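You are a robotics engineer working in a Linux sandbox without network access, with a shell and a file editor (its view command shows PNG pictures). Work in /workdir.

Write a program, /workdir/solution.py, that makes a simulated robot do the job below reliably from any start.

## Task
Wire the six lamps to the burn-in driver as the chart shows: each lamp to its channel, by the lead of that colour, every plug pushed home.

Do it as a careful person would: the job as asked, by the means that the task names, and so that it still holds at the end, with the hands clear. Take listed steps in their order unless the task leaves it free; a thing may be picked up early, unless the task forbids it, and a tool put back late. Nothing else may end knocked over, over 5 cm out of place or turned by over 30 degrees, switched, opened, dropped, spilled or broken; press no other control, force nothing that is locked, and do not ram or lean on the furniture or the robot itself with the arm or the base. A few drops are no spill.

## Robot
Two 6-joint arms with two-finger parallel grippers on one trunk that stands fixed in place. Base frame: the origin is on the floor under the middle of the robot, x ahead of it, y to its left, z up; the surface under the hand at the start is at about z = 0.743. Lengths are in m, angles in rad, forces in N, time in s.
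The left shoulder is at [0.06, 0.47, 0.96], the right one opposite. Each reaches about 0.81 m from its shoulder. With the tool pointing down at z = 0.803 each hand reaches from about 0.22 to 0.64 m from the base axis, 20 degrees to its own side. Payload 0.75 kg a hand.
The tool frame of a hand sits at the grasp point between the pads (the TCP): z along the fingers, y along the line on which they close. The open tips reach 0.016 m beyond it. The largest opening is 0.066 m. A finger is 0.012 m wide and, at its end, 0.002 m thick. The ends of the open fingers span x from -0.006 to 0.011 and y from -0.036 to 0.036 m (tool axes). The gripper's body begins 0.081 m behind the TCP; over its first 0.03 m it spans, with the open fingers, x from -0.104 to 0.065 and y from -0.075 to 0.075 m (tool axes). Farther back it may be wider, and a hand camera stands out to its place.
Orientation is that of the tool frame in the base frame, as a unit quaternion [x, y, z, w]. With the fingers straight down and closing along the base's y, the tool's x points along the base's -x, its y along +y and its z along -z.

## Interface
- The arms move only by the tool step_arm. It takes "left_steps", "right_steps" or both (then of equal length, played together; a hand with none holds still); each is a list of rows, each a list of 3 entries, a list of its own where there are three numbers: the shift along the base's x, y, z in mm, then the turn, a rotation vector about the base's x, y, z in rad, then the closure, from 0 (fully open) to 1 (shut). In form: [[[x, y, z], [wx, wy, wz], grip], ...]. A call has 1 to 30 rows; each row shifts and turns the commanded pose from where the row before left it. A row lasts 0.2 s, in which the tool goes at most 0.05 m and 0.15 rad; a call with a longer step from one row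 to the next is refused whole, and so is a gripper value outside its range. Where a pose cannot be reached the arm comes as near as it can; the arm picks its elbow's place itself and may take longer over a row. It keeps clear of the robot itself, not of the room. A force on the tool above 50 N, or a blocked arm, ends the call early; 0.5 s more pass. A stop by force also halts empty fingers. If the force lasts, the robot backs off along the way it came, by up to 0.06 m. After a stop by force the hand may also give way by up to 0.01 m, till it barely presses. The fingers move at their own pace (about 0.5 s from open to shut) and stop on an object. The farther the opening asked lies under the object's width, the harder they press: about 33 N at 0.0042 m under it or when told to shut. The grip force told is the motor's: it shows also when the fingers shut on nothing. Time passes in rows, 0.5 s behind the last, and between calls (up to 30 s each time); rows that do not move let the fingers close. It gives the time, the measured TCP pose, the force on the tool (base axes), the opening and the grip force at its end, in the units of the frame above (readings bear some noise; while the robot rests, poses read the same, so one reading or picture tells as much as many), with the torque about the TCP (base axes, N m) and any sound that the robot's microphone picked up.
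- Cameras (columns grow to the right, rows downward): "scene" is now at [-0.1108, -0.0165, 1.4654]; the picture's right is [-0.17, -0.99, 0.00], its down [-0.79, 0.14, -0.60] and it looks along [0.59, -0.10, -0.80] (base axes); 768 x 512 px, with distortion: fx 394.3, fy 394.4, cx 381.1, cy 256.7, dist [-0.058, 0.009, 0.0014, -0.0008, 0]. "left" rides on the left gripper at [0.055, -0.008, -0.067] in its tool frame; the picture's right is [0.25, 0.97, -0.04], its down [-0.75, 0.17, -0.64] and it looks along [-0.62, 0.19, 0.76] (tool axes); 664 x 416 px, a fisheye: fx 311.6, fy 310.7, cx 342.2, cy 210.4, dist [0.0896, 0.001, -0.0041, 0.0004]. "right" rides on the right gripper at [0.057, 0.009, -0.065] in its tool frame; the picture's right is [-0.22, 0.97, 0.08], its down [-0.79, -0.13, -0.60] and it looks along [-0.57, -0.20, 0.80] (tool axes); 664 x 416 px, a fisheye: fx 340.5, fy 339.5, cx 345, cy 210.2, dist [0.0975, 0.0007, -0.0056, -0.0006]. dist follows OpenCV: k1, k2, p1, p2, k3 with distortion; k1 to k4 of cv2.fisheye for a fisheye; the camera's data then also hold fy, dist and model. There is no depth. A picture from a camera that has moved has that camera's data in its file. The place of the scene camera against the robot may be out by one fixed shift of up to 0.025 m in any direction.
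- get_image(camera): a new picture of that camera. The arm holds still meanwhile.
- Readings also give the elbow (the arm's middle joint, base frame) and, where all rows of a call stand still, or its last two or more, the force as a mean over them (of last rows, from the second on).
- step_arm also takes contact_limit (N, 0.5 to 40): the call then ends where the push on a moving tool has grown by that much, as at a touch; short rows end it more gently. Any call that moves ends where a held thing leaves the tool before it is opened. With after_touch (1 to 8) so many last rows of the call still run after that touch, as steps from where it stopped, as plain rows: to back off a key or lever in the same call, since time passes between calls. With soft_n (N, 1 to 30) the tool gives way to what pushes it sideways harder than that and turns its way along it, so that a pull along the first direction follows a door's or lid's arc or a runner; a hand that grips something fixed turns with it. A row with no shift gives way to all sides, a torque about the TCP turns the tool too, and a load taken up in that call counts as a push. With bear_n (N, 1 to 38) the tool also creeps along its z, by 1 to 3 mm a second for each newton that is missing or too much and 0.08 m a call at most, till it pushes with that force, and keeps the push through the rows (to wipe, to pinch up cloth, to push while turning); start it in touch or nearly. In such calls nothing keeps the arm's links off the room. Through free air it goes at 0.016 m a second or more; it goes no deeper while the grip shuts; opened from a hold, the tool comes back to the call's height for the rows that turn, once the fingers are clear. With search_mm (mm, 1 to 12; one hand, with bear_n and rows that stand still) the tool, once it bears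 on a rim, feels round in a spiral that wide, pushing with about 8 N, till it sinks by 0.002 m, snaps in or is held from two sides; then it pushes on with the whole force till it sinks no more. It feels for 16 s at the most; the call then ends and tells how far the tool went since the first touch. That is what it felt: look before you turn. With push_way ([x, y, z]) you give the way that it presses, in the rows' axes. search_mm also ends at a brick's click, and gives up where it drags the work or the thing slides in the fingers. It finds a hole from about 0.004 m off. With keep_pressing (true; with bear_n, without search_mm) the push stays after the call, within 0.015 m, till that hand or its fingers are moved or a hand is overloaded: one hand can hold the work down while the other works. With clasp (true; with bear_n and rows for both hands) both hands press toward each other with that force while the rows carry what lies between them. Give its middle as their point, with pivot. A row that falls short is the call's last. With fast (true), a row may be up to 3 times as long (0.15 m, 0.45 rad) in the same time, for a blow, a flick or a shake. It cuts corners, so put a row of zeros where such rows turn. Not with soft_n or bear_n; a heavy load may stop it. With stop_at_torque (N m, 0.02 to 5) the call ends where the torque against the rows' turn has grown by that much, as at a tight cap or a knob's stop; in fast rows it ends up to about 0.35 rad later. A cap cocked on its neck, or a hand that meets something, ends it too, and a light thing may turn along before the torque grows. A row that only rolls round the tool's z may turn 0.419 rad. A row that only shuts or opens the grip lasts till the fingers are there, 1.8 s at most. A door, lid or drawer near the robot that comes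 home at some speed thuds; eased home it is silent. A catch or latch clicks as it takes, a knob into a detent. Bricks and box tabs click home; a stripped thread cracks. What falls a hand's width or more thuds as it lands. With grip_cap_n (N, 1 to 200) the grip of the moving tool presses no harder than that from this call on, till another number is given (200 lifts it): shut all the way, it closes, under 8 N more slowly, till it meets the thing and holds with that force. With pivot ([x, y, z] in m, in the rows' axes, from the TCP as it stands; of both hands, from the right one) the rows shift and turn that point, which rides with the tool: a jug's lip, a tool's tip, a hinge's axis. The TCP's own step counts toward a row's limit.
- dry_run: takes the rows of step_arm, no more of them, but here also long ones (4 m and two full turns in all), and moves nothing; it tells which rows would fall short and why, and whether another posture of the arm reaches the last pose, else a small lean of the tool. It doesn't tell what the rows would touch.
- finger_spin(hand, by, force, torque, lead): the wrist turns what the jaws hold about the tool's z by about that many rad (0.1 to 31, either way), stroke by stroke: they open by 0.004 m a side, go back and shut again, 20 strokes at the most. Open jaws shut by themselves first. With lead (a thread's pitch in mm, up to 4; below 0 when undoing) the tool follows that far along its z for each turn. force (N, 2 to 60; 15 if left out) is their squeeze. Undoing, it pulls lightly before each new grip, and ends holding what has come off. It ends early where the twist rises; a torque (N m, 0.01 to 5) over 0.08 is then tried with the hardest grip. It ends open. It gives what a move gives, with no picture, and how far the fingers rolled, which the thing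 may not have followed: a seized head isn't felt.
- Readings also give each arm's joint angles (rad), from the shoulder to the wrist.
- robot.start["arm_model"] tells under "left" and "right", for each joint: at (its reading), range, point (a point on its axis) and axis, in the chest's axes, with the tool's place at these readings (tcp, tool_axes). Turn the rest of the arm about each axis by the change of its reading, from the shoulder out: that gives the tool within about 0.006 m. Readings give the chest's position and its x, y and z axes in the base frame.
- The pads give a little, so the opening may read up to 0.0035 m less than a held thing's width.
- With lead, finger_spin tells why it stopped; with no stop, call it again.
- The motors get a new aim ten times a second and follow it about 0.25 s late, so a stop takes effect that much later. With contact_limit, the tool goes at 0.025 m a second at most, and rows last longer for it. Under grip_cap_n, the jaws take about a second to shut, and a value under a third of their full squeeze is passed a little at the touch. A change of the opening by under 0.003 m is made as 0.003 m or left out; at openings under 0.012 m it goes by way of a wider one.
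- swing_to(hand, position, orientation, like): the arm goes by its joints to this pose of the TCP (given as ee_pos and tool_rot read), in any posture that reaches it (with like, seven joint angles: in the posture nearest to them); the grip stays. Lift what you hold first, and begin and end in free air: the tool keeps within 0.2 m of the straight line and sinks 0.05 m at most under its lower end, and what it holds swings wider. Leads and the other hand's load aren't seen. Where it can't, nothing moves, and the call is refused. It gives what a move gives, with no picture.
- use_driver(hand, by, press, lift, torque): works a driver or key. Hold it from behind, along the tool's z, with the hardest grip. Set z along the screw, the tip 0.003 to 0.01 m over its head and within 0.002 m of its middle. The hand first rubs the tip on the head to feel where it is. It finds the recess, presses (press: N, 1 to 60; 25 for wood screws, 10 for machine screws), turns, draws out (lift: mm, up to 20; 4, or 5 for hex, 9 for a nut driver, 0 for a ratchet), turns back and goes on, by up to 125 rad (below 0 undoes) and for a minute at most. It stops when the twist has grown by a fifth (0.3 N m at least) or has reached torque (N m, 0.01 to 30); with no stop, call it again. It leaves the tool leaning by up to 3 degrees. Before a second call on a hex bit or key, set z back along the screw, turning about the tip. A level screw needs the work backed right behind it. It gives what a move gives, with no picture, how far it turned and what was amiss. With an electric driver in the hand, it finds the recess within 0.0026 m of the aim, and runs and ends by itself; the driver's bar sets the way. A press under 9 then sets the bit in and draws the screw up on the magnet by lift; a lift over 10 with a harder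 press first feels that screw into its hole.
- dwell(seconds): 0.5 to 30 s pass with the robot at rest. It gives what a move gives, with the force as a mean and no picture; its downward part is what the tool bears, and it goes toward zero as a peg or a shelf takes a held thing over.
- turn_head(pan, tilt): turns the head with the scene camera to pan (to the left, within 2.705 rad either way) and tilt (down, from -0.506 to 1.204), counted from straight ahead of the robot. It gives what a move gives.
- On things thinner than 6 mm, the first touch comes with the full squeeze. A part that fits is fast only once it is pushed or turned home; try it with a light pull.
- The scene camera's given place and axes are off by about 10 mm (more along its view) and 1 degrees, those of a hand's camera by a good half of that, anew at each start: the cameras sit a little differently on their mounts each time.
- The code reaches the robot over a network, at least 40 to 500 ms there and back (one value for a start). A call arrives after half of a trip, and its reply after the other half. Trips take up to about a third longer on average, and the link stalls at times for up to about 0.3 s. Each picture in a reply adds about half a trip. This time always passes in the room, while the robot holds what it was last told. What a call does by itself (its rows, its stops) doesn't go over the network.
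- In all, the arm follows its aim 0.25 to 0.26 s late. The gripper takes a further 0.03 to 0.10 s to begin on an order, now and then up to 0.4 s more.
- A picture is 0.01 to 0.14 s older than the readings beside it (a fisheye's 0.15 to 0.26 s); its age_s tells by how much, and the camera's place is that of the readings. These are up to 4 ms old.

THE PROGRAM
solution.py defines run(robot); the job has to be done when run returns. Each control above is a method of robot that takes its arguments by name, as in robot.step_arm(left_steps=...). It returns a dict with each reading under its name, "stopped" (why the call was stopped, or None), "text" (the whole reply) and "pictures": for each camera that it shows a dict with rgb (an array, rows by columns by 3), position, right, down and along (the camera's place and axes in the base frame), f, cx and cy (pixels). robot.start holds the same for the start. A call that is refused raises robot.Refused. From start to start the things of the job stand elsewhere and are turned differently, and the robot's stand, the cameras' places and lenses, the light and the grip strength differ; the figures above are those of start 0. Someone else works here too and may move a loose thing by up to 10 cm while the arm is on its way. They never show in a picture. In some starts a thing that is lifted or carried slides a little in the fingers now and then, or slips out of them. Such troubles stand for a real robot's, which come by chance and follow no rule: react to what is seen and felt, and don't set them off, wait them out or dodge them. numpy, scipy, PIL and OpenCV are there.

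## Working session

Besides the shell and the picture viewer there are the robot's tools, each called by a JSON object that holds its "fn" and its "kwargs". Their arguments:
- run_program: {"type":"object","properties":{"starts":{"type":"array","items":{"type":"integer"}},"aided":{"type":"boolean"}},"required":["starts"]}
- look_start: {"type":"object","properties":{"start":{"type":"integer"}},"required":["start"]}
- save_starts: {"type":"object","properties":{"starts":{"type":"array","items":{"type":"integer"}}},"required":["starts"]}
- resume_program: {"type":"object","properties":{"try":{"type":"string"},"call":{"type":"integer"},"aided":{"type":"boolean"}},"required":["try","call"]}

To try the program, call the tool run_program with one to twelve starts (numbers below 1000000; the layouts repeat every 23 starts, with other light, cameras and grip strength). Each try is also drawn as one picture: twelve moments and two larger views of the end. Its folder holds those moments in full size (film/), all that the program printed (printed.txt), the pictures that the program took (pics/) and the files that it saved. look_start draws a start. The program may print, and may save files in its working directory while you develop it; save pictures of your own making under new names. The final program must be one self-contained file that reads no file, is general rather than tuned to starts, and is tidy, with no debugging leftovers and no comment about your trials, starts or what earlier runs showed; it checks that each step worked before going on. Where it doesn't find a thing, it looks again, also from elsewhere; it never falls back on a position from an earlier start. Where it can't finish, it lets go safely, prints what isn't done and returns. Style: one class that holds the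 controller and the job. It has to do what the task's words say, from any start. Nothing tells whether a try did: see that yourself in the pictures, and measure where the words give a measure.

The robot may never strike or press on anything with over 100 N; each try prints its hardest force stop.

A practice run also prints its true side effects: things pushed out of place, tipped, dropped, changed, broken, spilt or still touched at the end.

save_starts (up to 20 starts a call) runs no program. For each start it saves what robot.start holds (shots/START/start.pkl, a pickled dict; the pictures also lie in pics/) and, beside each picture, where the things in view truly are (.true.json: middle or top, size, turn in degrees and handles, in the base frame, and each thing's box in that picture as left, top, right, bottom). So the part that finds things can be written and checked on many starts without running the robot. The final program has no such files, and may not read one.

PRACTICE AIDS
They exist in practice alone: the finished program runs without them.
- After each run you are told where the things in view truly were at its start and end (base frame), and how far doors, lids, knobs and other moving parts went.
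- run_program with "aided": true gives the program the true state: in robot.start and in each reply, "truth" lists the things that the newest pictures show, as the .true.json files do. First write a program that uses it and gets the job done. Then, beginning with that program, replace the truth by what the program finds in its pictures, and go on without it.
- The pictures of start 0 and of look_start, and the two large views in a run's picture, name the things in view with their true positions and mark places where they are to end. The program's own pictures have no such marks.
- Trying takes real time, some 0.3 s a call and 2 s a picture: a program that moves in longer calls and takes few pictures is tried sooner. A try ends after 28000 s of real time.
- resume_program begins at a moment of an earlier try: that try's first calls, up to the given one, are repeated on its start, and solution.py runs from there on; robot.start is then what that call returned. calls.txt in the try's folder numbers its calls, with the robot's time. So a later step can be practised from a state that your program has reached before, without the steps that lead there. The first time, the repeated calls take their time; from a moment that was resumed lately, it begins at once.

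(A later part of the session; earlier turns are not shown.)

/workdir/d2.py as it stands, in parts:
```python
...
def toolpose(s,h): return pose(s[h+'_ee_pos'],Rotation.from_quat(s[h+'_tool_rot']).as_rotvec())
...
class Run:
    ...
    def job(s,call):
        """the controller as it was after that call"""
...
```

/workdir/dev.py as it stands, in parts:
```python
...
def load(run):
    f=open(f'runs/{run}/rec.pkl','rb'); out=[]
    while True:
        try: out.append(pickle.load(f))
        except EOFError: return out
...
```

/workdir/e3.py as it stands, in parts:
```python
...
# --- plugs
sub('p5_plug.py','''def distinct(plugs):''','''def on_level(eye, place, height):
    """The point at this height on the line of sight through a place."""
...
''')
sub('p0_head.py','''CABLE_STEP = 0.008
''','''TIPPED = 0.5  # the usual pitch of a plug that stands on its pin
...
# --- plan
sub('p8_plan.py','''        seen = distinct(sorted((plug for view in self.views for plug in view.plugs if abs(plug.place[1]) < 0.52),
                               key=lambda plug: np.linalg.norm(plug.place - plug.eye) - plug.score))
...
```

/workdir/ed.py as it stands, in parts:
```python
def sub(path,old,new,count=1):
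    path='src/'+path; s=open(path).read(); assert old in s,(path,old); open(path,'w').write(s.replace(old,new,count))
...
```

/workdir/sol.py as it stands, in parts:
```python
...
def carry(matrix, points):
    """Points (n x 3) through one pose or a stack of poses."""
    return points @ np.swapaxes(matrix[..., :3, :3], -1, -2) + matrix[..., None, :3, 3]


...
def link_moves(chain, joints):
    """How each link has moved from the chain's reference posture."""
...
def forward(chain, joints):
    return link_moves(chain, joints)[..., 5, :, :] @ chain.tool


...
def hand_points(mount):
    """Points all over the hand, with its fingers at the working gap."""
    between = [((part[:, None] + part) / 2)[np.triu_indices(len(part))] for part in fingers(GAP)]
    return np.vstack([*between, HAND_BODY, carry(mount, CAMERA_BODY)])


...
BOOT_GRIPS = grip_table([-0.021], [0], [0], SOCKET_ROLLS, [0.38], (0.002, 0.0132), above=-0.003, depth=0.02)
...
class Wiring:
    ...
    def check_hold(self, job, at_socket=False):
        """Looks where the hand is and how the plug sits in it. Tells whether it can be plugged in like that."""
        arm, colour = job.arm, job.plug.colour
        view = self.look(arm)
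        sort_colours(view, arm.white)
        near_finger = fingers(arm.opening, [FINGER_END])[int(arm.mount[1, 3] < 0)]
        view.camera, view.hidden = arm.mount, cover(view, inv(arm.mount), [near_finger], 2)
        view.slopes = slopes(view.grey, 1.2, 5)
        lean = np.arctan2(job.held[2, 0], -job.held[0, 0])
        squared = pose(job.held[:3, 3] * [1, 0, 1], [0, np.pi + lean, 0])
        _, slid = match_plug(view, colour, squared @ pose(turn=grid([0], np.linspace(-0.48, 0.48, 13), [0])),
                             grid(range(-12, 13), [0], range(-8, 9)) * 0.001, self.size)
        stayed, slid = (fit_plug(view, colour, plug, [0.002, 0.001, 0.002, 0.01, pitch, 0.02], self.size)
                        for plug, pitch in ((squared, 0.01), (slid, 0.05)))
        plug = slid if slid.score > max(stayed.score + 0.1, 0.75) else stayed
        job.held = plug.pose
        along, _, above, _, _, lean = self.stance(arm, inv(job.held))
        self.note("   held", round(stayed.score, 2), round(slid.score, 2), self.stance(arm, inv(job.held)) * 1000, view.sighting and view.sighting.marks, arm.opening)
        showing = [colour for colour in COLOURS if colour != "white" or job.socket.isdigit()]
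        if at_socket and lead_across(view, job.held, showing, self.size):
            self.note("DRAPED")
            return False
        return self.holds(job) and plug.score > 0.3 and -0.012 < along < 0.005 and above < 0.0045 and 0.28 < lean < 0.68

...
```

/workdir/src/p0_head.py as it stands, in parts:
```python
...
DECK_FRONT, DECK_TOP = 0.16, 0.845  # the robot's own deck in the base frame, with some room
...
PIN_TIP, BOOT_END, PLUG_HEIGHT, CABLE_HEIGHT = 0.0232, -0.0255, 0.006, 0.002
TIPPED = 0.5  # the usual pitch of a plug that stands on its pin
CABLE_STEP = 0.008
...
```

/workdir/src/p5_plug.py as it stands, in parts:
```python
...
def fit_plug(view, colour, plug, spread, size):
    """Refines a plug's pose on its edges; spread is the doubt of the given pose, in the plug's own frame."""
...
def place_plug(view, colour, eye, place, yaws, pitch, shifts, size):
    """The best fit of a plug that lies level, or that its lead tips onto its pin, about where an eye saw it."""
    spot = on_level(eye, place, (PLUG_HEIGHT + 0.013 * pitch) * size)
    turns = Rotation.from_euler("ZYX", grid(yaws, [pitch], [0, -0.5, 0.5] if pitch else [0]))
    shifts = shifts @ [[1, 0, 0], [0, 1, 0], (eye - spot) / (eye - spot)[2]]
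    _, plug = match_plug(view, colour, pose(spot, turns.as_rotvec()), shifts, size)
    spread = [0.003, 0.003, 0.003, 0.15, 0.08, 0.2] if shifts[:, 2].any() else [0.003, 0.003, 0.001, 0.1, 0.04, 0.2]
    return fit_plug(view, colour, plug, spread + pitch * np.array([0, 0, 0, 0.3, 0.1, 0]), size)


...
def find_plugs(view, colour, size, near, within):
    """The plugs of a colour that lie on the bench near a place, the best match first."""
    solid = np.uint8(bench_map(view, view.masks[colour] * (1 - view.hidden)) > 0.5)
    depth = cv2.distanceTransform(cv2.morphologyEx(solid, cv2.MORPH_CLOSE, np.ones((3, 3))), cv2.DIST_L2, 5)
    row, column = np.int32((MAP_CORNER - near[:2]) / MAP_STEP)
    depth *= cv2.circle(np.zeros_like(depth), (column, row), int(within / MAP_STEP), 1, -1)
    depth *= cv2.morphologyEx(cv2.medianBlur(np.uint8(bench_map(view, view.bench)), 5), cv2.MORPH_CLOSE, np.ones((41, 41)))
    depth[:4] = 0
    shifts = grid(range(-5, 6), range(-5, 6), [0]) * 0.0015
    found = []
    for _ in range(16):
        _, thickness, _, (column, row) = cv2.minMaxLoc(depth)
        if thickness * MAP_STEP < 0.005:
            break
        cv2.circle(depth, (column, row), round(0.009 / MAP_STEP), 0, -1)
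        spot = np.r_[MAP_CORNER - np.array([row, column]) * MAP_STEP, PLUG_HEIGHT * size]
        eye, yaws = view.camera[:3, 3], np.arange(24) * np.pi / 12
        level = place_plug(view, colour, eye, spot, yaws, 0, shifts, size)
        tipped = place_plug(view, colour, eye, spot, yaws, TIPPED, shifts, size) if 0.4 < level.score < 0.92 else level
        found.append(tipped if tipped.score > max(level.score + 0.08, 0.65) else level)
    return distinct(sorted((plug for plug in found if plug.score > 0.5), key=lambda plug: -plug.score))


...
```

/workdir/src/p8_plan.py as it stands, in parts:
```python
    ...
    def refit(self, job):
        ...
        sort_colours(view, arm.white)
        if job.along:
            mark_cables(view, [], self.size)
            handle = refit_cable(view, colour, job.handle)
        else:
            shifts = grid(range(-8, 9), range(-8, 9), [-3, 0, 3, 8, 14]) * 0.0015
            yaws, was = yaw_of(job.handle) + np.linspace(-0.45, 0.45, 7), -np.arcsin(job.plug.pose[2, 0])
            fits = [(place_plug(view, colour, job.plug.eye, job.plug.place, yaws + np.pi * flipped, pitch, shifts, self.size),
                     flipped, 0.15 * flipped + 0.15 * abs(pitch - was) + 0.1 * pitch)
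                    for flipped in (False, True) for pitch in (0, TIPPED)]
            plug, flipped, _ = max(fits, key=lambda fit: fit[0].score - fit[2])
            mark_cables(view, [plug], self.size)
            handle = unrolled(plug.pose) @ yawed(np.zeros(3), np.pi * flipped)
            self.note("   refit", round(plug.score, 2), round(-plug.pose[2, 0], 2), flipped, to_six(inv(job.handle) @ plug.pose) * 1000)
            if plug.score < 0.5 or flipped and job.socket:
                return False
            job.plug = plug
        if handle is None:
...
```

```bash
cd /workdir && export OMP_NUM_THREADS=1 OPENBLAS_NUM_THREADS=1 && cat > e4.py <<'E'
from ed import *
sub('p0_head.py','TIPPED = 0.5','TIPPED = 0.6')
sub('p5_plug.py','''    return fit_plug(view, colour, plug, spread + pitch * np.array([0, 0, 0, 0.3, 0.1, 0]), size)
''','''    plug = fit_plug(view, colour, plug, spread + pitch * np.array([0, 0, 0, 0.3, 0.1, 0]), size)
    plug.score -= 0.1 * pitch
    return plug
''')
sub('p5_plug.py','0.013 * pitch','0.011 * pitch')
sub('p5_plug.py','max(level.score + 0.08, 0.65)','max(level.score + 0.02, 0.62)')
sub('p8_plan.py','''flipped, 0.15 * flipped + 0.15 * abs(pitch - was) + 0.1 * pitch)
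                    for flipped in (False, True) for pitch in (0, TIPPED)]''','''flipped, 0.15 * flipped + 0.1 * abs(pitch - was))
                    for flipped in (False, True) for pitch in (0, was if was > 0.4 else TIPPED)]''')
E
python3 e4.py && sh build.sh && sed -i 's/0.15 \* abs(pitch - was) + 0.1 \* pitch)/0.1 * abs(pitch - was))/; s/for pitch in (0, TIPPED)/for pitch in (0, was if was > 0.4 else TIPPED)/' t59.py && timeout 560 python3 t59.py | grep -v '^60 1[0-9][0-9][0-9]'; python3 lg.py -f '015_start6[1-68]' 015_start58 | cut -c1-170 | grep -v '^real\|END'
```

```text
58 546 red 0.71(p-0.03 y2.4 z6) 0.75(p0.73 y3.0 z8) old [0.62]
58 654 red 0.71(p0.63 y0.2 z13) 0.80(p0.71 y0.1 z6) 0.82(p0.73 y0.2 z8) old [0.74, 0.63] held 379.8
60 270 white 0.93(p0.54 y0.7 z13) 0.95(p0.47 y0.7 z9) 0.86(p0.46 y0.7 z9) old [0.7, 0.63] held 934.3
60 301 red 0.91(p0.60 y0.7 z12) 1.00(p0.04 y0.8 z4) 1.00(p0.03 y0.8 z4) old [1.0, 1.0] held 378.9
60 345 white 0.73(p0.60 y0.5 z11) 0.72(p0.56 y0.4 z10) old [0.36]
60 632 white 0.79(p0.01 y1.8 z5) 0.75(p0.59 y1.6 z6) old [0.68]
60 655 white 0.80(p0.01 y1.8 z5) 0.76(p0.60 y1.6 z13) old [0.66]
60 787 white 0.96(p0.01 y-1.4 z5) 0.86(p0.60 y-1.2 z12) old [0.29]
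60 809 white 0.96(p0.01 y-1.4 z5) 0.93(p0.60 y-1.2 z12) old [0.43]
60 988 white 0.82(p0.71 y-0.9 z11) 0.82(p-0.03 y-0.3 z7) old [0.4]
64 237 white 0.88(p0.64 y0.9 z12) 0.76(p0.07 y1.5 z17) 0.90(p0.04 y1.5 z8) old [0.9, 0.94]
64 261 white 0.87(p0.65 y0.9 z11) 0.79(p0.08 y1.4 z17) 0.88(p-0.04 y1.5 z7) old [0.93, 0.92] held 377.9
64 640 white 0.85(p0.66 y0.9 z12) 0.99(p0.04 y1.3 z6) old [0.99]
66 617 yellow 0.98(p0.01 y2.5 z5) 0.88(p0.02 y2.5 z17) 0.89(p0.51 y2.5 z21) old [0.79, 0.82]
66 677 yellow 0.93(p0.76 y-0.0 z12) 0.92(p0.71 y-0.1 z13) 0.60(p0.73 y-0.2 z12) old [0.55, 0.34]
66 701 yellow 0.91(p-0.01 y-0.3 z5) 0.70(p0.64 y-0.1 z9) old [0.47]
66 745 yellow 0.92(p0.77 y-0.0 z11) 0.66(p0.81 y-0.0 z14) old [0.53]
66 841 red 0.80(p0.66 y-1.3 z12) 0.79(p0.40 y-1.6 z4) 0.85(p0.03 y-1.6 z5) old [0.83, 0.85] held 756.8
67 255 green 0.84(p0.49 y0.5 z12) 0.95(p0.01 y0.5 z-0) 0.92(p0.00 y0.5 z1) old [0.94, 0.97] held 375.7
67 492 yellow 0.67(p0.55 y0.6 z12) 0.96(p0.03 y0.7 z16) old [0.96]
67 1050 red 0.82(p0.63 y-2.4 z12) 0.83(p0.42 y-2.6 z12) 0.80(p0.39 y-2.6 z8) old [0.82, 0.8]
67 1073 red 0.81(p0.62 y-2.4 z12) 0.80(p0.49 y-2.6 z7) 0.81(p-0.05 y-2.5 z19) old [0.85, 0.82]
67 1121 red 0.82(p0.62 y-2.4 z12) 0.79(p0.50 y-2.5 z8) 0.78(p0.43 y-2.6 z10) old [0.82, 0.84]
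67 1290 red 0.71(p0.66 y-0.1 z12) 0.58(p0.61 y-0.3 z9) old [0.31]
67 1329 red 0.77(p-0.01 y-0.6 z5) 0.71(p0.66 y-0.2 z9) 0.63(p0.69 y-0.4 z8) old [0.56, 0.36]
67 1386 red 0.53(p0.00 y2.1 z6) 0.37(p-0.01 y2.2 z2) old [0.43]
67 1442 none
67 1464 red 0.56(p-0.00 y-1.3 z6) 0.35(p0.01 y-1.1 z27) old [0.36]
67 1520 none
67 1576 none
68 450 yellow 0.83(p-0.00 y1.8 z6) 0.87(p0.53 y1.8 z10) 0.82(p0.39 y1.8 z5) old [0.78, 0.87] held 377.8
68 720 white 0.79(p0.48 y1.9 z14) 0.85(p0.27 y1.8 z11) 0.95(p0.09 y1.9 z9) old [0.92, 0.94] held 375.4
223 122.57787370681763
== 015_start61
331 r white 6 a0.0 c1.19 t0.55 (-171,-145,1437) blk1.0 FAILED
393 l blue 3 a0.0 c1.33 t0.5 (-317,10,-1786) 398:REACH 399:REACH 400:REACH 401:REACH FAILED
590 r orange N a0.0 c2.25 t0.5 (-298,-152,-1958)>(-247,-119) blk0.6 FAILED
682 r orange N a0.0 c3.37 t0.73 (-298,-152,1213)>(-247,-119) refit1.0/0.26 688:REACH FAILED
== 015_start62
52 l red N a0.249 c-1.77 t0.5 (-70,396,-926)>(-294,420) s2.7 63:REACH
323 l blue B a0.0 c0.73 t0.5 (-314,86,-1581) 329:REACH FAILED
511 l blue 3 a0.0 c1.81 t0.64 (-314,91,-1657) 516:REACH 517:REACH 518:REACH 519:REACH FAILED
== 015_start63
333 r white 6 a0.0 c0.51 t0.5 (-157,-40,1654) s12.0 pin[-0.3,0.7,-0.2]r0.5/0.536 1.4/28 3.0/27 4.7/41 6.8/42 353:STOP 9.1/6* i6:0.94[-0.1,-0.0]
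508 l red 2 a0.0 c0.67 t0.57 (-162,-2,-2458) blk1.0 FAILED
674 l red 2 a0.0 c2.16 t0.87 (-163,-1,-2457) blk0.4 s12.0 pin[0.3,0.3,0.1]r-0.0/0.503 2.6/7 2.8/25 4.8/17 5.6/28 6.6/36 7.3/48 7.7/50 701:STOP 8.0/6 i2:1.0[-2.3,-0.1] FAI
== 015_start64
52 l red N a0.266 c-1.78 t0.5 (-70,303,84)>(-318,420) blkinf FAILED
72 l red N a0.298 c-1.73 t0.5 (-84,277,1584)>(-306,420) s2.9 84:REACH
128 r green N a0.0 c-0.75 t0.5 (-75,-172,1485)>(-223,-155) blk1.0 FAILED
146 r green N a0.0 c-0.68 t0.72 (-75,-172,-1057)>(-223,-155) blk1.0 FAILED
237 r white E a0.0 c-0.28 t0.5 (-92,-60,1591) s13.8 FAILED
261 r white 6 a0.0 c0.18 t0.65 (-94,-64,1535) s11.2 held1.0/1.0[-9.1,3.6,377.6]0.0112 held1.0/1.0[-9.1,3.6,377.0]0.0112 AGAIN[-0.7,2.4,-1.3] held1.0/1.0[-9.2,3.6,376.9]0.
439 r white E a0.0 c0.79 t0.5 (-172,-85,1534) s12.8 FAILED
549 r orange F a0.0 c1.29 t0.64 (-231,-256,832) s12.8 FAILED
599 l green 1 a0.0 c-0.03 t0.5 (-211,2,824) MISS1 s11.5 pin[0.7,-1.3,-0.4]r-0.1/0.517 2.8/13 4.9/14 6.1/34 8.0/33 10.6/41* seat10.7/36 i1:0.99[0.3,-0.2]
640 r white N a0.0 c2.47 t0.5 (-153,-40,1671)>(-211,-11) blk1.0 FAILED
773 l blue 3 a0.0 c0.21 t0.5 (-180,67,-1072) blk1.0 FAILED
793 l blue 3 a0.0 c1.71 t0.8 (-181,68,-1071) blk1.0 FAILED
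== 015_start65
52 r white N a0.322 c-1.6 t0.5 (-87,-318,-1580)>(-282,-420) s3.0 63:REACH
351 r orange N a0.0 c2.05 t0.56 (-195,-97,1377)>(-166,-59) blk1.0 FAILED
370 r orange N a0.0 c2.03 t0.51 (-234,-101,2038)>(-211,-35) blk0.7 FAILED
681 l red N a0.282 c2.55 t0.76 (-61,402,-156)>(-137,420) blkinf FAILED
== 015_start66
530 l orange 4 a0.0 c2.54 t0.95 (-325,-65,1630) 536:REACH 537:REACH 538:REACH 539:REACH FAILED
558 l orange 4 a0.0 c2.5 t0.81 (-325,-65,1625) 564:REACH 565:REACH 566:REACH 567:REACH FAILED
617 l yellow 5 a0.0 c0.81 t0.52 (-300,118,-3764) s0.0 FAILED
645 l yellow N a0.041 c2.99 t0.5 (-268,97,-3664)>(-294,144) s2.2 658:REACH
677 l yellow 5 a0.0 c0.56 t0.51 (-258,140,-287) refit0.55/-0.01 refit0.34/-0.03 FAILED
701 l yellow 5 a0.0 c2.13 t0.85 (-262,142,-292) refit0.47/-0.04 FAILED
723 l red N a0.089 c3.37 t0.52 (-141,288,1043)>(-257,336) blk1.0 FAILED
745 l yellow 5 a0.0 c3.47 t1.07 (-261,142,-292) refit0.53/-0.05 blkinf FAILED
767 l yellow N a0.105 c3.66 t0.5 (-272,211,-2192)>(-233,180) s0.0 FAILED
841 l red 2 a0.0 c1.19 t0.61 (-145,185,-1634) s11.2 i2:0.0[2.0,0.0] FAILED
== 015_start68
450 l yellow 5 a0.0 c1.31 t0.61 (-178,111,1772) s11.5 AGAIN[-3.9,-5.9,-2.7] DRAPED i5:0.0[2.0,0.0] FAILED
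537 l white N a0.0 c1.85 t0.5 (-146,5,1685)>(-238,-127) MISS1 s11.5
563 r white E a0.0 c0.7 t0.5 (-247,-111,1492) MISS1 s15.8 FAILED
586 l red 2 a0.0 c1.67 t0.79 (-168,38,-1207) MISS1 blk1.0 FAILED
605 l red N a0.0 c3.07 t0.71 (-165,30,-907)>(-215,32) MISS1 s11.5
674 r white N a0.034 c3.14 t0.5 (-248,-136,1603)>(-269,-179) MISS1 s2.2
701 l green 1 a0.0 c1.33 t0.52 (-193,-166,1442) refit0.69/0.14 blk1.0 FAILED
== 015_start58
309 l yellow C a0.0 c0.32 t0.5 (-157,181,-2400) s12.2 pin[0.6,0.5,0.2]r-0.0/0.384 2.0/16 4.2/16 6.6/17 7.7/27 9.8/29 14.9/29 19.7/43 334:STOP 19.4/3 iC:1.0[-1.8,-0.2]
354 r orange F a0.0 c0.55 t0.52 (-175,-123,1420) blk1.0 FAILED
375 l blue B a0.0 c0.46 t0.5 (-226,-36,-2369) blk0.4 s12.0 pin[0.6,0.4,-0.5]r-0.0/0.343 1.9/16 2.8/21 5.7/14 8.0/30 12.5/27 17.9/30 20.2/43 400:STOP 19.9/6 iB:1.0[-3.2,-0
512 l blue B a0.0 c0.9 t0.5 (-19,275,7) s12.2 pin[6.4,-0.2,-1.0]r-0.0/0.349 6.8/20 6.9/16 7.5/21 8.4/24 11.0/27 15.7/28 20.3/37 526:STOP 19.9/4 iB:1.0[-1.8,-0.2]
546 l red A a0.0 c1.06 t0.5 (-182,165,-3877) refit0.62/0.09 blk1.0 FAILED
612 r orange 4 a0.0 c2.06 t0.61 (-177,-132,1486) MISS1 s12.2 pin[-0.8,0.3,-0.4]r0.5/0.54 1.4/13 3.4/33 5.4/27 8.8/40* seat10.9/42 i4:0.5[-0.8,0.0]
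654 l red 2 a0.0 c4.24 t1.5 (-143,161,-81) MISS1 blk1.0 refit0.63/0.09 blk1.0 s12.3 pin[0.1,-1.4,-0.5]r-0.0/0.481 2.1/9 3.8/22 6.6/23 9.1/30* seat11.6/30 i2:0.98[-0.1,-0.
697 l red A a0.0 c1.22 t0.7 (-208,156,-3475) s12.0 AGAIN[0.7,-1.8,-1.2] pin[0.2,0.0,-1.1]r-0.0/0.319 1.9/14 4.2/17 6.7/20 10.1/29* seat11.9/32 iA:1.0[-0.5,-0.2] iC:1.0[-2
```

```bash
cd /workdir && export OMP_NUM_THREADS=1 OPENBLAS_NUM_THREADS=1 && grep -h ' held ' runs/015_*/out.txt | awk '{print $3, $4}' | sort -n | head -22 | tr '\n' ';'; echo; grep -h -c ' held ' runs/015_*/out.txt | tr '\n' ' '; grep -h CALL runs/015_*/out.txt | sed 's/^[0-9]* *//; s/[0-9.]\+/N/g' | sort | uniq -c | sort -rn | cut -c1-330; cat > t60.py <<'E'
from d2 import *
for n,cs in (('015_start61',(398,401,688)),('015_start62',(329,519,63)),('015_start66',(539,658)),('015_start60',(837,895,921)),('015_start64',(84,))):
    r=Run(n)
    for c in cs:
        j=r.job(c); name,k,q=r.L[c]; a=[a for a in j.arms if a.name+'_steps' in k][0]
        T=forward(a.chain,a.joints); P=carry(T,a.points); m=link_moves(a.chain,a.joints)
        print(n[-2:],c,a.name,'joints',np.round(a.joints*100),'tcp',T[:3,3]*1000,'cam',(T@a.mount)[:3,3]*1000,'minx',P[np.argmin(P[:,0])]*1000,'wrist',carry(m[4],a.chain.points[4:5])[0]*1000,[l[:90] for l in q['text'].split('\n') if 'reach' in l])
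E
python3 t60.py
```

```text
0.36 0.61;0.37 0.64;0.45 0.61;0.48 0.92;0.56 0.9;0.78 0.74;0.78 0.96;0.81 0.87;0.84 0.88;0.85 0.81;0.85 0.87;0.85 0.93;0.87 0.85;0.87 0.86;0.88 0.78;0.88 0.79;0.88 0.86;0.88 0.88;0.88 0.89;0.89 0.88;0.9 0.84;0.9 0.89;
38 0 37 36 36 36 38 36 37 37 41      23 CALL left hand out of reach, approached as far as the arm can: row N (row N: the arm would meet the robot's body; short by N m and N rad)
      7 CALL right hand out of reach, approached as far as the arm can: row N (row N: the arm would meet the robot's body; short by N m and N rad)
      5 CALL stopped in row N (left hand): the force on the tool passed its limit at N N (the readings are from after the stop); the commanded pose is now the measured one
      1 CALL stopped in row N (right hand): the force on the tool passed its limit at N N (the readings are from after the stop); the commanded pose is now the measured one
      1 CALL stopped in row N (right hand): the arm was blocked; the commanded pose is now the measured one
61 398 left joints [ 104.   63.  183.  100.   51. -173.] tcp [234.9  14.6 762.9] cam [245.7  85.1 790.6] minx [148.8  -3.2 887.3] wrist [270.7 114.6 932.1] ['left hand out of reach, approached as far as the arm can: row 3 (row 3: the arm would meet']
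61 401 left joints [ 104.   64.  183.  100.   51. -173.] tcp [235.   14.5 762.8] cam [245.7  85.1 790.5] minx [149.   -3.4 887.3] wrist [270.8 114.6 931.9] ['left hand out of reach, approached as far as the arm can: row 2 (row 2: the arm would meet']
61 688 right joints [104.  52. 194.   4.  78.  -7.] tcp [ 242.3 -150.3  758.4] cam [ 205.3 -187.8  828.9] minx [ 152.  -164.9  848.2] wrist [ 258.  -135.1  956.9] ['right hand out of reach, approached as far as the arm can: row 4 (row 4: the arm would mee']
62 329 left joints [ 104.   47.  203.   55.   39. -109.] tcp [240.2  80.5 774.2] cam [235.7 149.5 824. ] minx [160.1  17.  887.2] wrist [244.7 151.7 960.7] ['left hand out of reach, approached as far as the arm can: row 4 (row 4: the arm would meet']
62 519 left joints [  97.   43.  214.  116.   37. -179.] tcp [241.4  89.1 782.9] cam [241.2 165.4 820.9] minx [159.6  49.1 905.1] wrist [252.3 189.2 955.4] ['left hand out of reach, approached as far as the arm can: row 1 (row 1: the arm would meet']
62 63 left joints [  65.   10.  278. -138.   42.  211.] tcp [266.9 411.5 781.9] cam [199.9 383.1 826.2] minx [154.2 454.8 868.9] wrist [193.  368.2 962.3] ['left hand out of reach, approached as far as the arm can: row 2 (row 2: the arm would meet']
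66 539 left joints [122.  98. 100.  -8. 152. 288.] tcp [242.3  20.3 769.3] cam [259.2 -39.6 814.3] minx [165.5  82.4 885.3] wrist [253.1 -52.7 954.9] ['left hand out of reach, approached as far as the arm can: row 1 (row 1: the arm would meet']
66 658 left joints [ 99.  30. 235. -47.  46. 141.] tcp [258.9 239.7 768.3] cam [206.5 225.4 822.6] minx [166.9 234.1 822.6] wrist [217.6 229.4 963.4] ['left hand out of reach, approached as far as the arm can: row 1 (row 1: the arm would meet']
60 837 left joints [117.  80. 139.  30.  81. -99.] tcp [228.  -38.5 759.8] cam [243.9  23.4 809. ] minx [130.3 -83.  867.9] wrist [254.3   7.7 952.3] ['left hand out of reach, approached as far as the arm can: row 1 (row 1: the arm would meet']
60 895 right joints [ 101.   50.  198.   36.   63. -149.] tcp [ 231.8 -117.5  760.3] cam [ 259.6 -168.4  797.8] minx [122.5 -93.1 863.6] wrist [ 261.3 -148.1  955.4] ['right hand out of reach, approached as far as the arm can: row 1 (row 1: the arm would mee']
60 921 right joints [107.  62. 180.  50.  60. -77.] tcp [229.6 -45.7 755.9] cam [ 221.  -104.4  791.3] minx [ 159.6 -123.3  829.9] wrist [ 260.6 -101.3  945.2] ['right hand out of reach, approached as far as the arm can: row 1 (row 1: the arm would mee']
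64 84 left joints [   4.   12.  267.   42.   49. -230.] tcp [237.8 424.2 774.1] cam [251.7 496.9 828.2] minx [138.2 373.  877.4] wrist [258.5 461.3 969.2] ['left hand out of reach, approached as far as the arm can: row 2 (row 2: the arm would meet']
```

```bash
cd /workdir && export OMP_NUM_THREADS=1 OPENBLAS_NUM_THREADS=1 && cat > t61.py <<'E'
from d2 import *
D=[]
for p in sorted(glob.glob('runs/01[345]*')):
    if '59' in p: continue
    r=Run(p[5:])
    for c,(name,k,q) in enumerate(r.L):
        if name!='step_arm': continue
        h='left' if 'left_steps' in k else 'right'; T=toolpose(q,h)
        if T[0,3]<0.3 and T[2,3]<0.84: D.append((p[-2:],c,h,T,r.mount[h],q[h+'_opening'],"robot's body" in q['text'],q[h+'_joint angles']))
pickle.dump(D,open('deck.pkl','wb'))
E
python3 t61.py; cat > t62.py <<'E'
from d2 import *
D=pickle.load(open('deck.pkl','rb')); out=[]
for n,c,h,T,m,o,bad,j in D:
    L=hand_points(m); P=carry(T,L); d=np.maximum(P[:,0]-DECK_FRONT,P[:,2]-DECK_TOP); i=np.argmin(d)
    out.append((d[i]*1000,n,c,h[0],bad,P[i]*1000,L[i]*1000,round(o*1000)))
last=None
for o in sorted(out,key=lambda o:o[0]):
    if (o[0]<14 or o[4]) and (o[1],o[4])!=last: print('%.0f'%o[0],*o[1:]); last=(o[1],o[4])
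E
python3 t62.py
```

```text
-3 56 62 r False [ 157.4 -130.8  841.7] [  65.   75. -111.] 2
-1 60 923 r False [ 159.3 -123.2  830.2] [ 65.  75. -81.] 12
-1 56 64 r False [ 159.4 -125.1  825.2] [  65.   75. -111.] 22
-0 62 62 l False [159.6 389.9 829.5] [ 83.7   2.6 -80.8] 2
-0 60 920 r False [ 159.6 -123.1  830.2] [ 65.  75. -81.] 22
-0 60 921 r True [ 159.6 -123.1  830.2] [ 65.  75. -81.] 22
-0 60 922 r False [ 159.6 -123.1  830.2] [ 65.  75. -81.] 22
-0 56 63 r False [ 159.7 -124.9  825.4] [  65.   75. -111.] 2
0 62 63 l True [160.1 389.4 822. ] [ 83.7   2.6 -80.8] 2
0 60 769 r False [ 160.5 -146.9  833. ] [ 65. -75. -96.] 22
1 62 64 l False [160.9 389.9 821.7] [ 83.7   2.6 -80.8] 22
1 60 768 r False [ 161.5 -147.   834.8] [ 65. -75. -96.] 2
2 54 87 r False [161.8 -44.3 839.3] [  65.   75. -111.] 2
2 61 718 r False [ 157.1 -121.7  847. ] [ 70.5  42.2 -52. ] 2
2 62 66 l False [162.2 388.8 842.1] [ 83.7   2.6 -80.8] 55
2 65 772 l False [162.2 214.  809.7] [ 90.6   0.3 -75.4] 21
2 60 836 l True [162.4  -7.6 845.5] [-20. -75. -81.] 22
2 60 838 l False [162.4  -7.6 845.4] [-20. -75. -81.] 22
3 62 565 r False [ 162.6 -279.7  845.7] [ 91.3   5.  -85.4] 22
3 54 89 r False [162.9 -43.4 825.6] [  65.   75. -111.] 22
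3 50 65 r False [ 163.1 -323.9  838.4] [-22.  59. -42.] 2
3 65 773 l False [163.1 213.4 830.9] [ 90.6   0.3 -75.4] 21
3 61 688 r True [ 152.1 -165.1  848.1] [ 65.  75. -81.] 22
3 61 689 r False [ 152.1 -165.1  848.1] [ 65.  75. -81.] 22
3 65 774 l False [163.2 213.  831.3] [ 90.6   0.3 -75.4] 54
4 60 918 r False [ 160.7 -123.2  848.6] [ 65.  75. -81.] 22
4 12 515 l False [163.7 301.1 819.7] [ 85.8   0.8 -65.3] 2
4 46 64 r False [164.1  42.7 830.3] [  65.  -75. -111.] 21
4 12 258 l False [164.5 241.9 834.5] [ 65. -75. -81.] 12
5 62 570 r False [ 164.6 -274.8  801.5] [ 91.3   5.  -85.4] 11
5 60 766 r False [ 164.6 -147.   844. ] [ 65. -75. -96.] 2
5 67 208 r False [ 164.6 -248.4  838.4] [  65.   75. -111.] 2
5 12 257 l False [164.7 242.1 834.6] [ 65. -75. -81.] 22
5 67 209 r False [ 164.7 -250.4  821.4] [  65.   75. -111.] 2
5 64 511 l False [164.8 177.1 815. ] [ 65. -75. -81.] 21
5 67 210 r False [ 164.9 -250.1  821.4] [  65.   75. -111.] 22
5 64 512 l False [165.  177.1 814.8] [ 65. -75. -81.] 12
5 62 567 r False [ 165.4 -275.2  819.9] [ 91.3   5.  -85.4] 22
5 65 64 r False [ 165.4 -484.5  841.9] [ 65.  75. -81.] 22
5 50 66 r False [ 165.4 -325.2  825.8] [-22.  59. -42.] 2
5 64 509 l False [165.5 173.9 836.3] [ 65. -75. -81.] 22
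6 50 67 r False [ 165.5 -324.9  825.9] [-22.  59. -42.] 22
6 65 62 r False [ 165.7 -484.3  844.1] [ 65.  75. -81.] 3
6 67 211 r False [ 165.8 -249.7  842.6] [  65.   75. -111.] 22
6 62 571 r False [ 165.9 -273.3  845.2] [ 91.3   5.  -85.4] 11
6 12 255 l False [165.5 240.9 851. ] [ 65. -75. -81.] 22
6 65 63 r True [ 166.1 -484.4  842.8] [ 65.  75. -81.] 3
6 12 516 l False [166.3 299.2 806.5] [ 85.8   0.8 -65.3] 2
6 67 212 r False [ 166.3 -249.5  842.4] [  65.   75. -111.] 55
7 12 517 l False [166.5 299.3 806.6] [ 85.8   0.8 -65.3] 22
7 66 661 l False [166.5 234.7 842.4] [ 78.8  -1.9 -72.4] 55
7 66 658 l True [166.8 234.1 822.4] [ 78.8  -1.9 -72.4] 2
7 66 660 l False [166.8 234.8 842.4] [ 78.8  -1.9 -72.4] 22
7 61 716 r False [ 167.  -168.2  851.3] [-20. -75. -81.] 17
7 62 609 l False [163.2  77.4 852.1] [-20. -75. -81.] 11
7 61 714 r False [ 167.  -169.1  852.2] [-20. -75. -81.] 17
7 62 608 l False [163.3  77.2 852.5] [-20. -75. -81.] 22
8 60 1525 r False [ 167.9 -300.5  838.6] [ 65.  75. -96.] 1
9 66 560 l False [168.6 -72.7 841.1] [ 65.  75. -81.] 22
9 12 274 l False [169.2 120.5 845.2] [  65.  -75. -111.] 22
10 60 841 l False [169.6 -26.  841.1] [-27.5 -61.  -58.5] 22
10 54 64 l False [169.6 618.6 840.6] [ 65. -75. -96.] 22
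10 48 404 l False [169.6 134.  840.4] [-22. -59. -42.] 22
10 60 842 l False [169.7 -26.  841.2] [-27.5 -61.  -58.5] 55
10 54 63 l False [169.7 618.6 840.6] [ 65. -75. -96.] 2
10 66 532 l False [169.8 -74.5 841.4] [ 65.  75. -81.] 22
10 60 951 l False [170.3   5.1 852.4] [ 65.  75. -81.] 11
10 65 619 l False [170.3 -10.9 842.1] [ 65.  75. -81.] 12
11 60 1527 r False [ 170.5 -297.4  844.4] [ 65.  75. -81.] 22
11 66 567 l True [170.6  -1.  855. ] [-20.  75. -81.] 22
11 66 568 l False [170.6  -1.  854.9] [-20.  75. -81.] 22
11 62 327 l False [170.7 173.6 844.2] [ 65. -75. -81.] 22
11 66 538 l True [170.8   3.7 854.1] [-20.  75. -81.] 22
11 66 540 l False [170.8   3.7 854.1] [-20.  75. -81.] 22
11 66 536 l True [170.8   3.5 854.2] [-20.  75. -81.] 22
11 48 407 l False [170.8 138.5 855.6] [-33. -63. -75.] 12
11 66 537 l True [170.9   3.7 854.1] [-20.  75. -81.] 22
11 48 406 l False [170.2 138.6 856.1] [-33. -63. -75.] 22
11 68 639 l False [166.7 214.3 856.2] [ 65. -75. -96.] 12
11 58 577 l False [171.3 240.9 830.3] [ 65. -75. -81.] 12
11 48 64 r False [171.4 114.9 837.4] [  65.   75. -111.] 2
12 58 576 l False [171.5 240.8 830.6] [ 65. -75. -81.] 22
12 62 329 l True [171.6 175.3 826.4] [ 65. -75. -81.] 22
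12 62 330 l False [171.6 175.4 826.3] [ 65. -75. -81.] 22
12 68 774 r False [171.7  69.3 811.9] [ 83.7   1.6 -69.2] 3
12 61 693 r False [ 171.7 -192.6  848.6] [ 78.2  43.4 -62.4] 22
12 68 773 r False [171.8  69.2 817.1] [ 83.7   1.6 -69.2] 3
12 61 694 r False [ 171.8 -192.4  848.9] [ 78.2  43.4 -62.4] 55
12 65 617 l False [171.8  -8.2 829.7] [  65.   75. -111.] 22
12 66 747 l False [171.9 177.1 852.2] [ 65. -75. -96.] 21
12 62 335 l False [172.  173.7 845.2] [ 65. -75. -81.] 55
12 61 618 l False [146.6 -16.9 857. ] [-105.  -75.  -81.] 17
12 62 334 l False [172.1 173.8 844.9] [ 65. -75. -81.] 22
12 61 619 l False [147.3 -16.9 857.1] [-105.  -75.  -81.] 16
12 48 65 r False [172.1 113.7 837.4] [  65.   75. -111.] 20
12 61 621 l False [148.9 -18.6 857.2] [-105.  -75.  -81.] 2
12 60 892 r True [ 172.3 -159.7  845.6] [-20.  75. -81.] 17
12 60 896 r False [ 172.3 -159.7  845.6] [-20.  75. -81.] 22
12 65 594 r False [172.4  -7.2 804. ] [ 93.2   4.9 -74.9] 12
12 61 686 r False [ 172.5 -190.3  848.9] [ 78.2  43.4 -62.4] 22
13 48 63 r False [172.5 113.1 844. ] [  65.   75. -111.] 2
13 60 1524 r False [ 172.6 -291.9  844.7] [ 65.  75. -81.] 1
13 54 62 l False [172.9 615.9 843.6] [ 65. -75. -81.] 2
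13 61 398 l True [173.1  64.5 842.2] [-20. -75. -81.] 22
13 61 402 l False [173.2  64.4 842. ] [-20. -75. -81.] 22
13 68 777 r False [173.4  68.7 816. ] [ 83.7   1.6 -69.2] 22
13 61 615 l False [173.5  61.  857.1] [-20. -75. -81.] 17
13 68 776 r False [173.5  68.8 804.5] [ 83.7   1.6 -69.2] 20
14 61 396 l False [173.6  63.6 854.5] [-20. -75. -81.] 22
14 68 778 r False [173.6  68.5 816. ] [ 83.7   1.6 -69.2] 55
14 66 703 l False [170.2 191.4 858.6] [ 65. -75. -96.] 22
14 67 889 l False [173.7 319.1 848.4] [ 96.9  -2.1 -85.5] 11
14 66 984 l False [171.6 -63.6 858.7] [ 65.  75. -96.] 11
14 60 890 r False [ 173.8 -140.5  857.3] [-33.  63. -75.] 17
14 63 423 l False [173.9 216.  849.6] [-20. -75. -81.] 22
14 64 180 r False [ 173.9 -500.4  840.7] [ 65.  75. -81.] 22
14 61 403 l False [173.7  63.2 858.9] [-20. -75. -81.] 22
14 67 1930 l True [171.  379.2 859.1] [-22.  59. -42.] 22
14 64 84 l True [169.6 449.9 859.4] [-20. -75. -81.] 3
17 62 517 l True [169.1 122.  862.1] [-20. -75. -81.] 22
```

```bash
cd /workdir && sed -i 's/self.holds(job) and plug.score > 0.3 and/self.holds(job) and plug.score > 0.5 and/' src/p8_plan.py && sh build.sh && cat sol.py rec.py > solution.py && python3 -c "
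import sol,numpy as np
print(sol.BOOT_GRIPS.poses[0].round(4)); print((sol.carry(sol.BOOT_GRIPS.poses[0],sol.FINGER_END)*1000).round(1))" && grep -n 'job.gap' sol.py; df -h /workdir | tail -1
```

```text
[[-0.9287  0.      0.3709 -0.0226]
 [ 0.      1.      0.      0.    ]
 [-0.3709  0.     -0.9287  0.0109]
 [ 0.      0.      0.      1.    ]]
[[-24.7   0.   -7.2]
 [-15.5   0.   -3.5]
 [-24.7   1.8  -7.2]
 [-15.5   1.8  -3.5]
 [-17.2   3.9  40. ]
 [-47.6   3.9  27.8]
 [-47.6  19.4  27.8]
 [-20.7  19.4  38.6]]
1390:        arm.grip = closure(job.gap)
/dev/vda        252G  7.2G   74G   9% /
```

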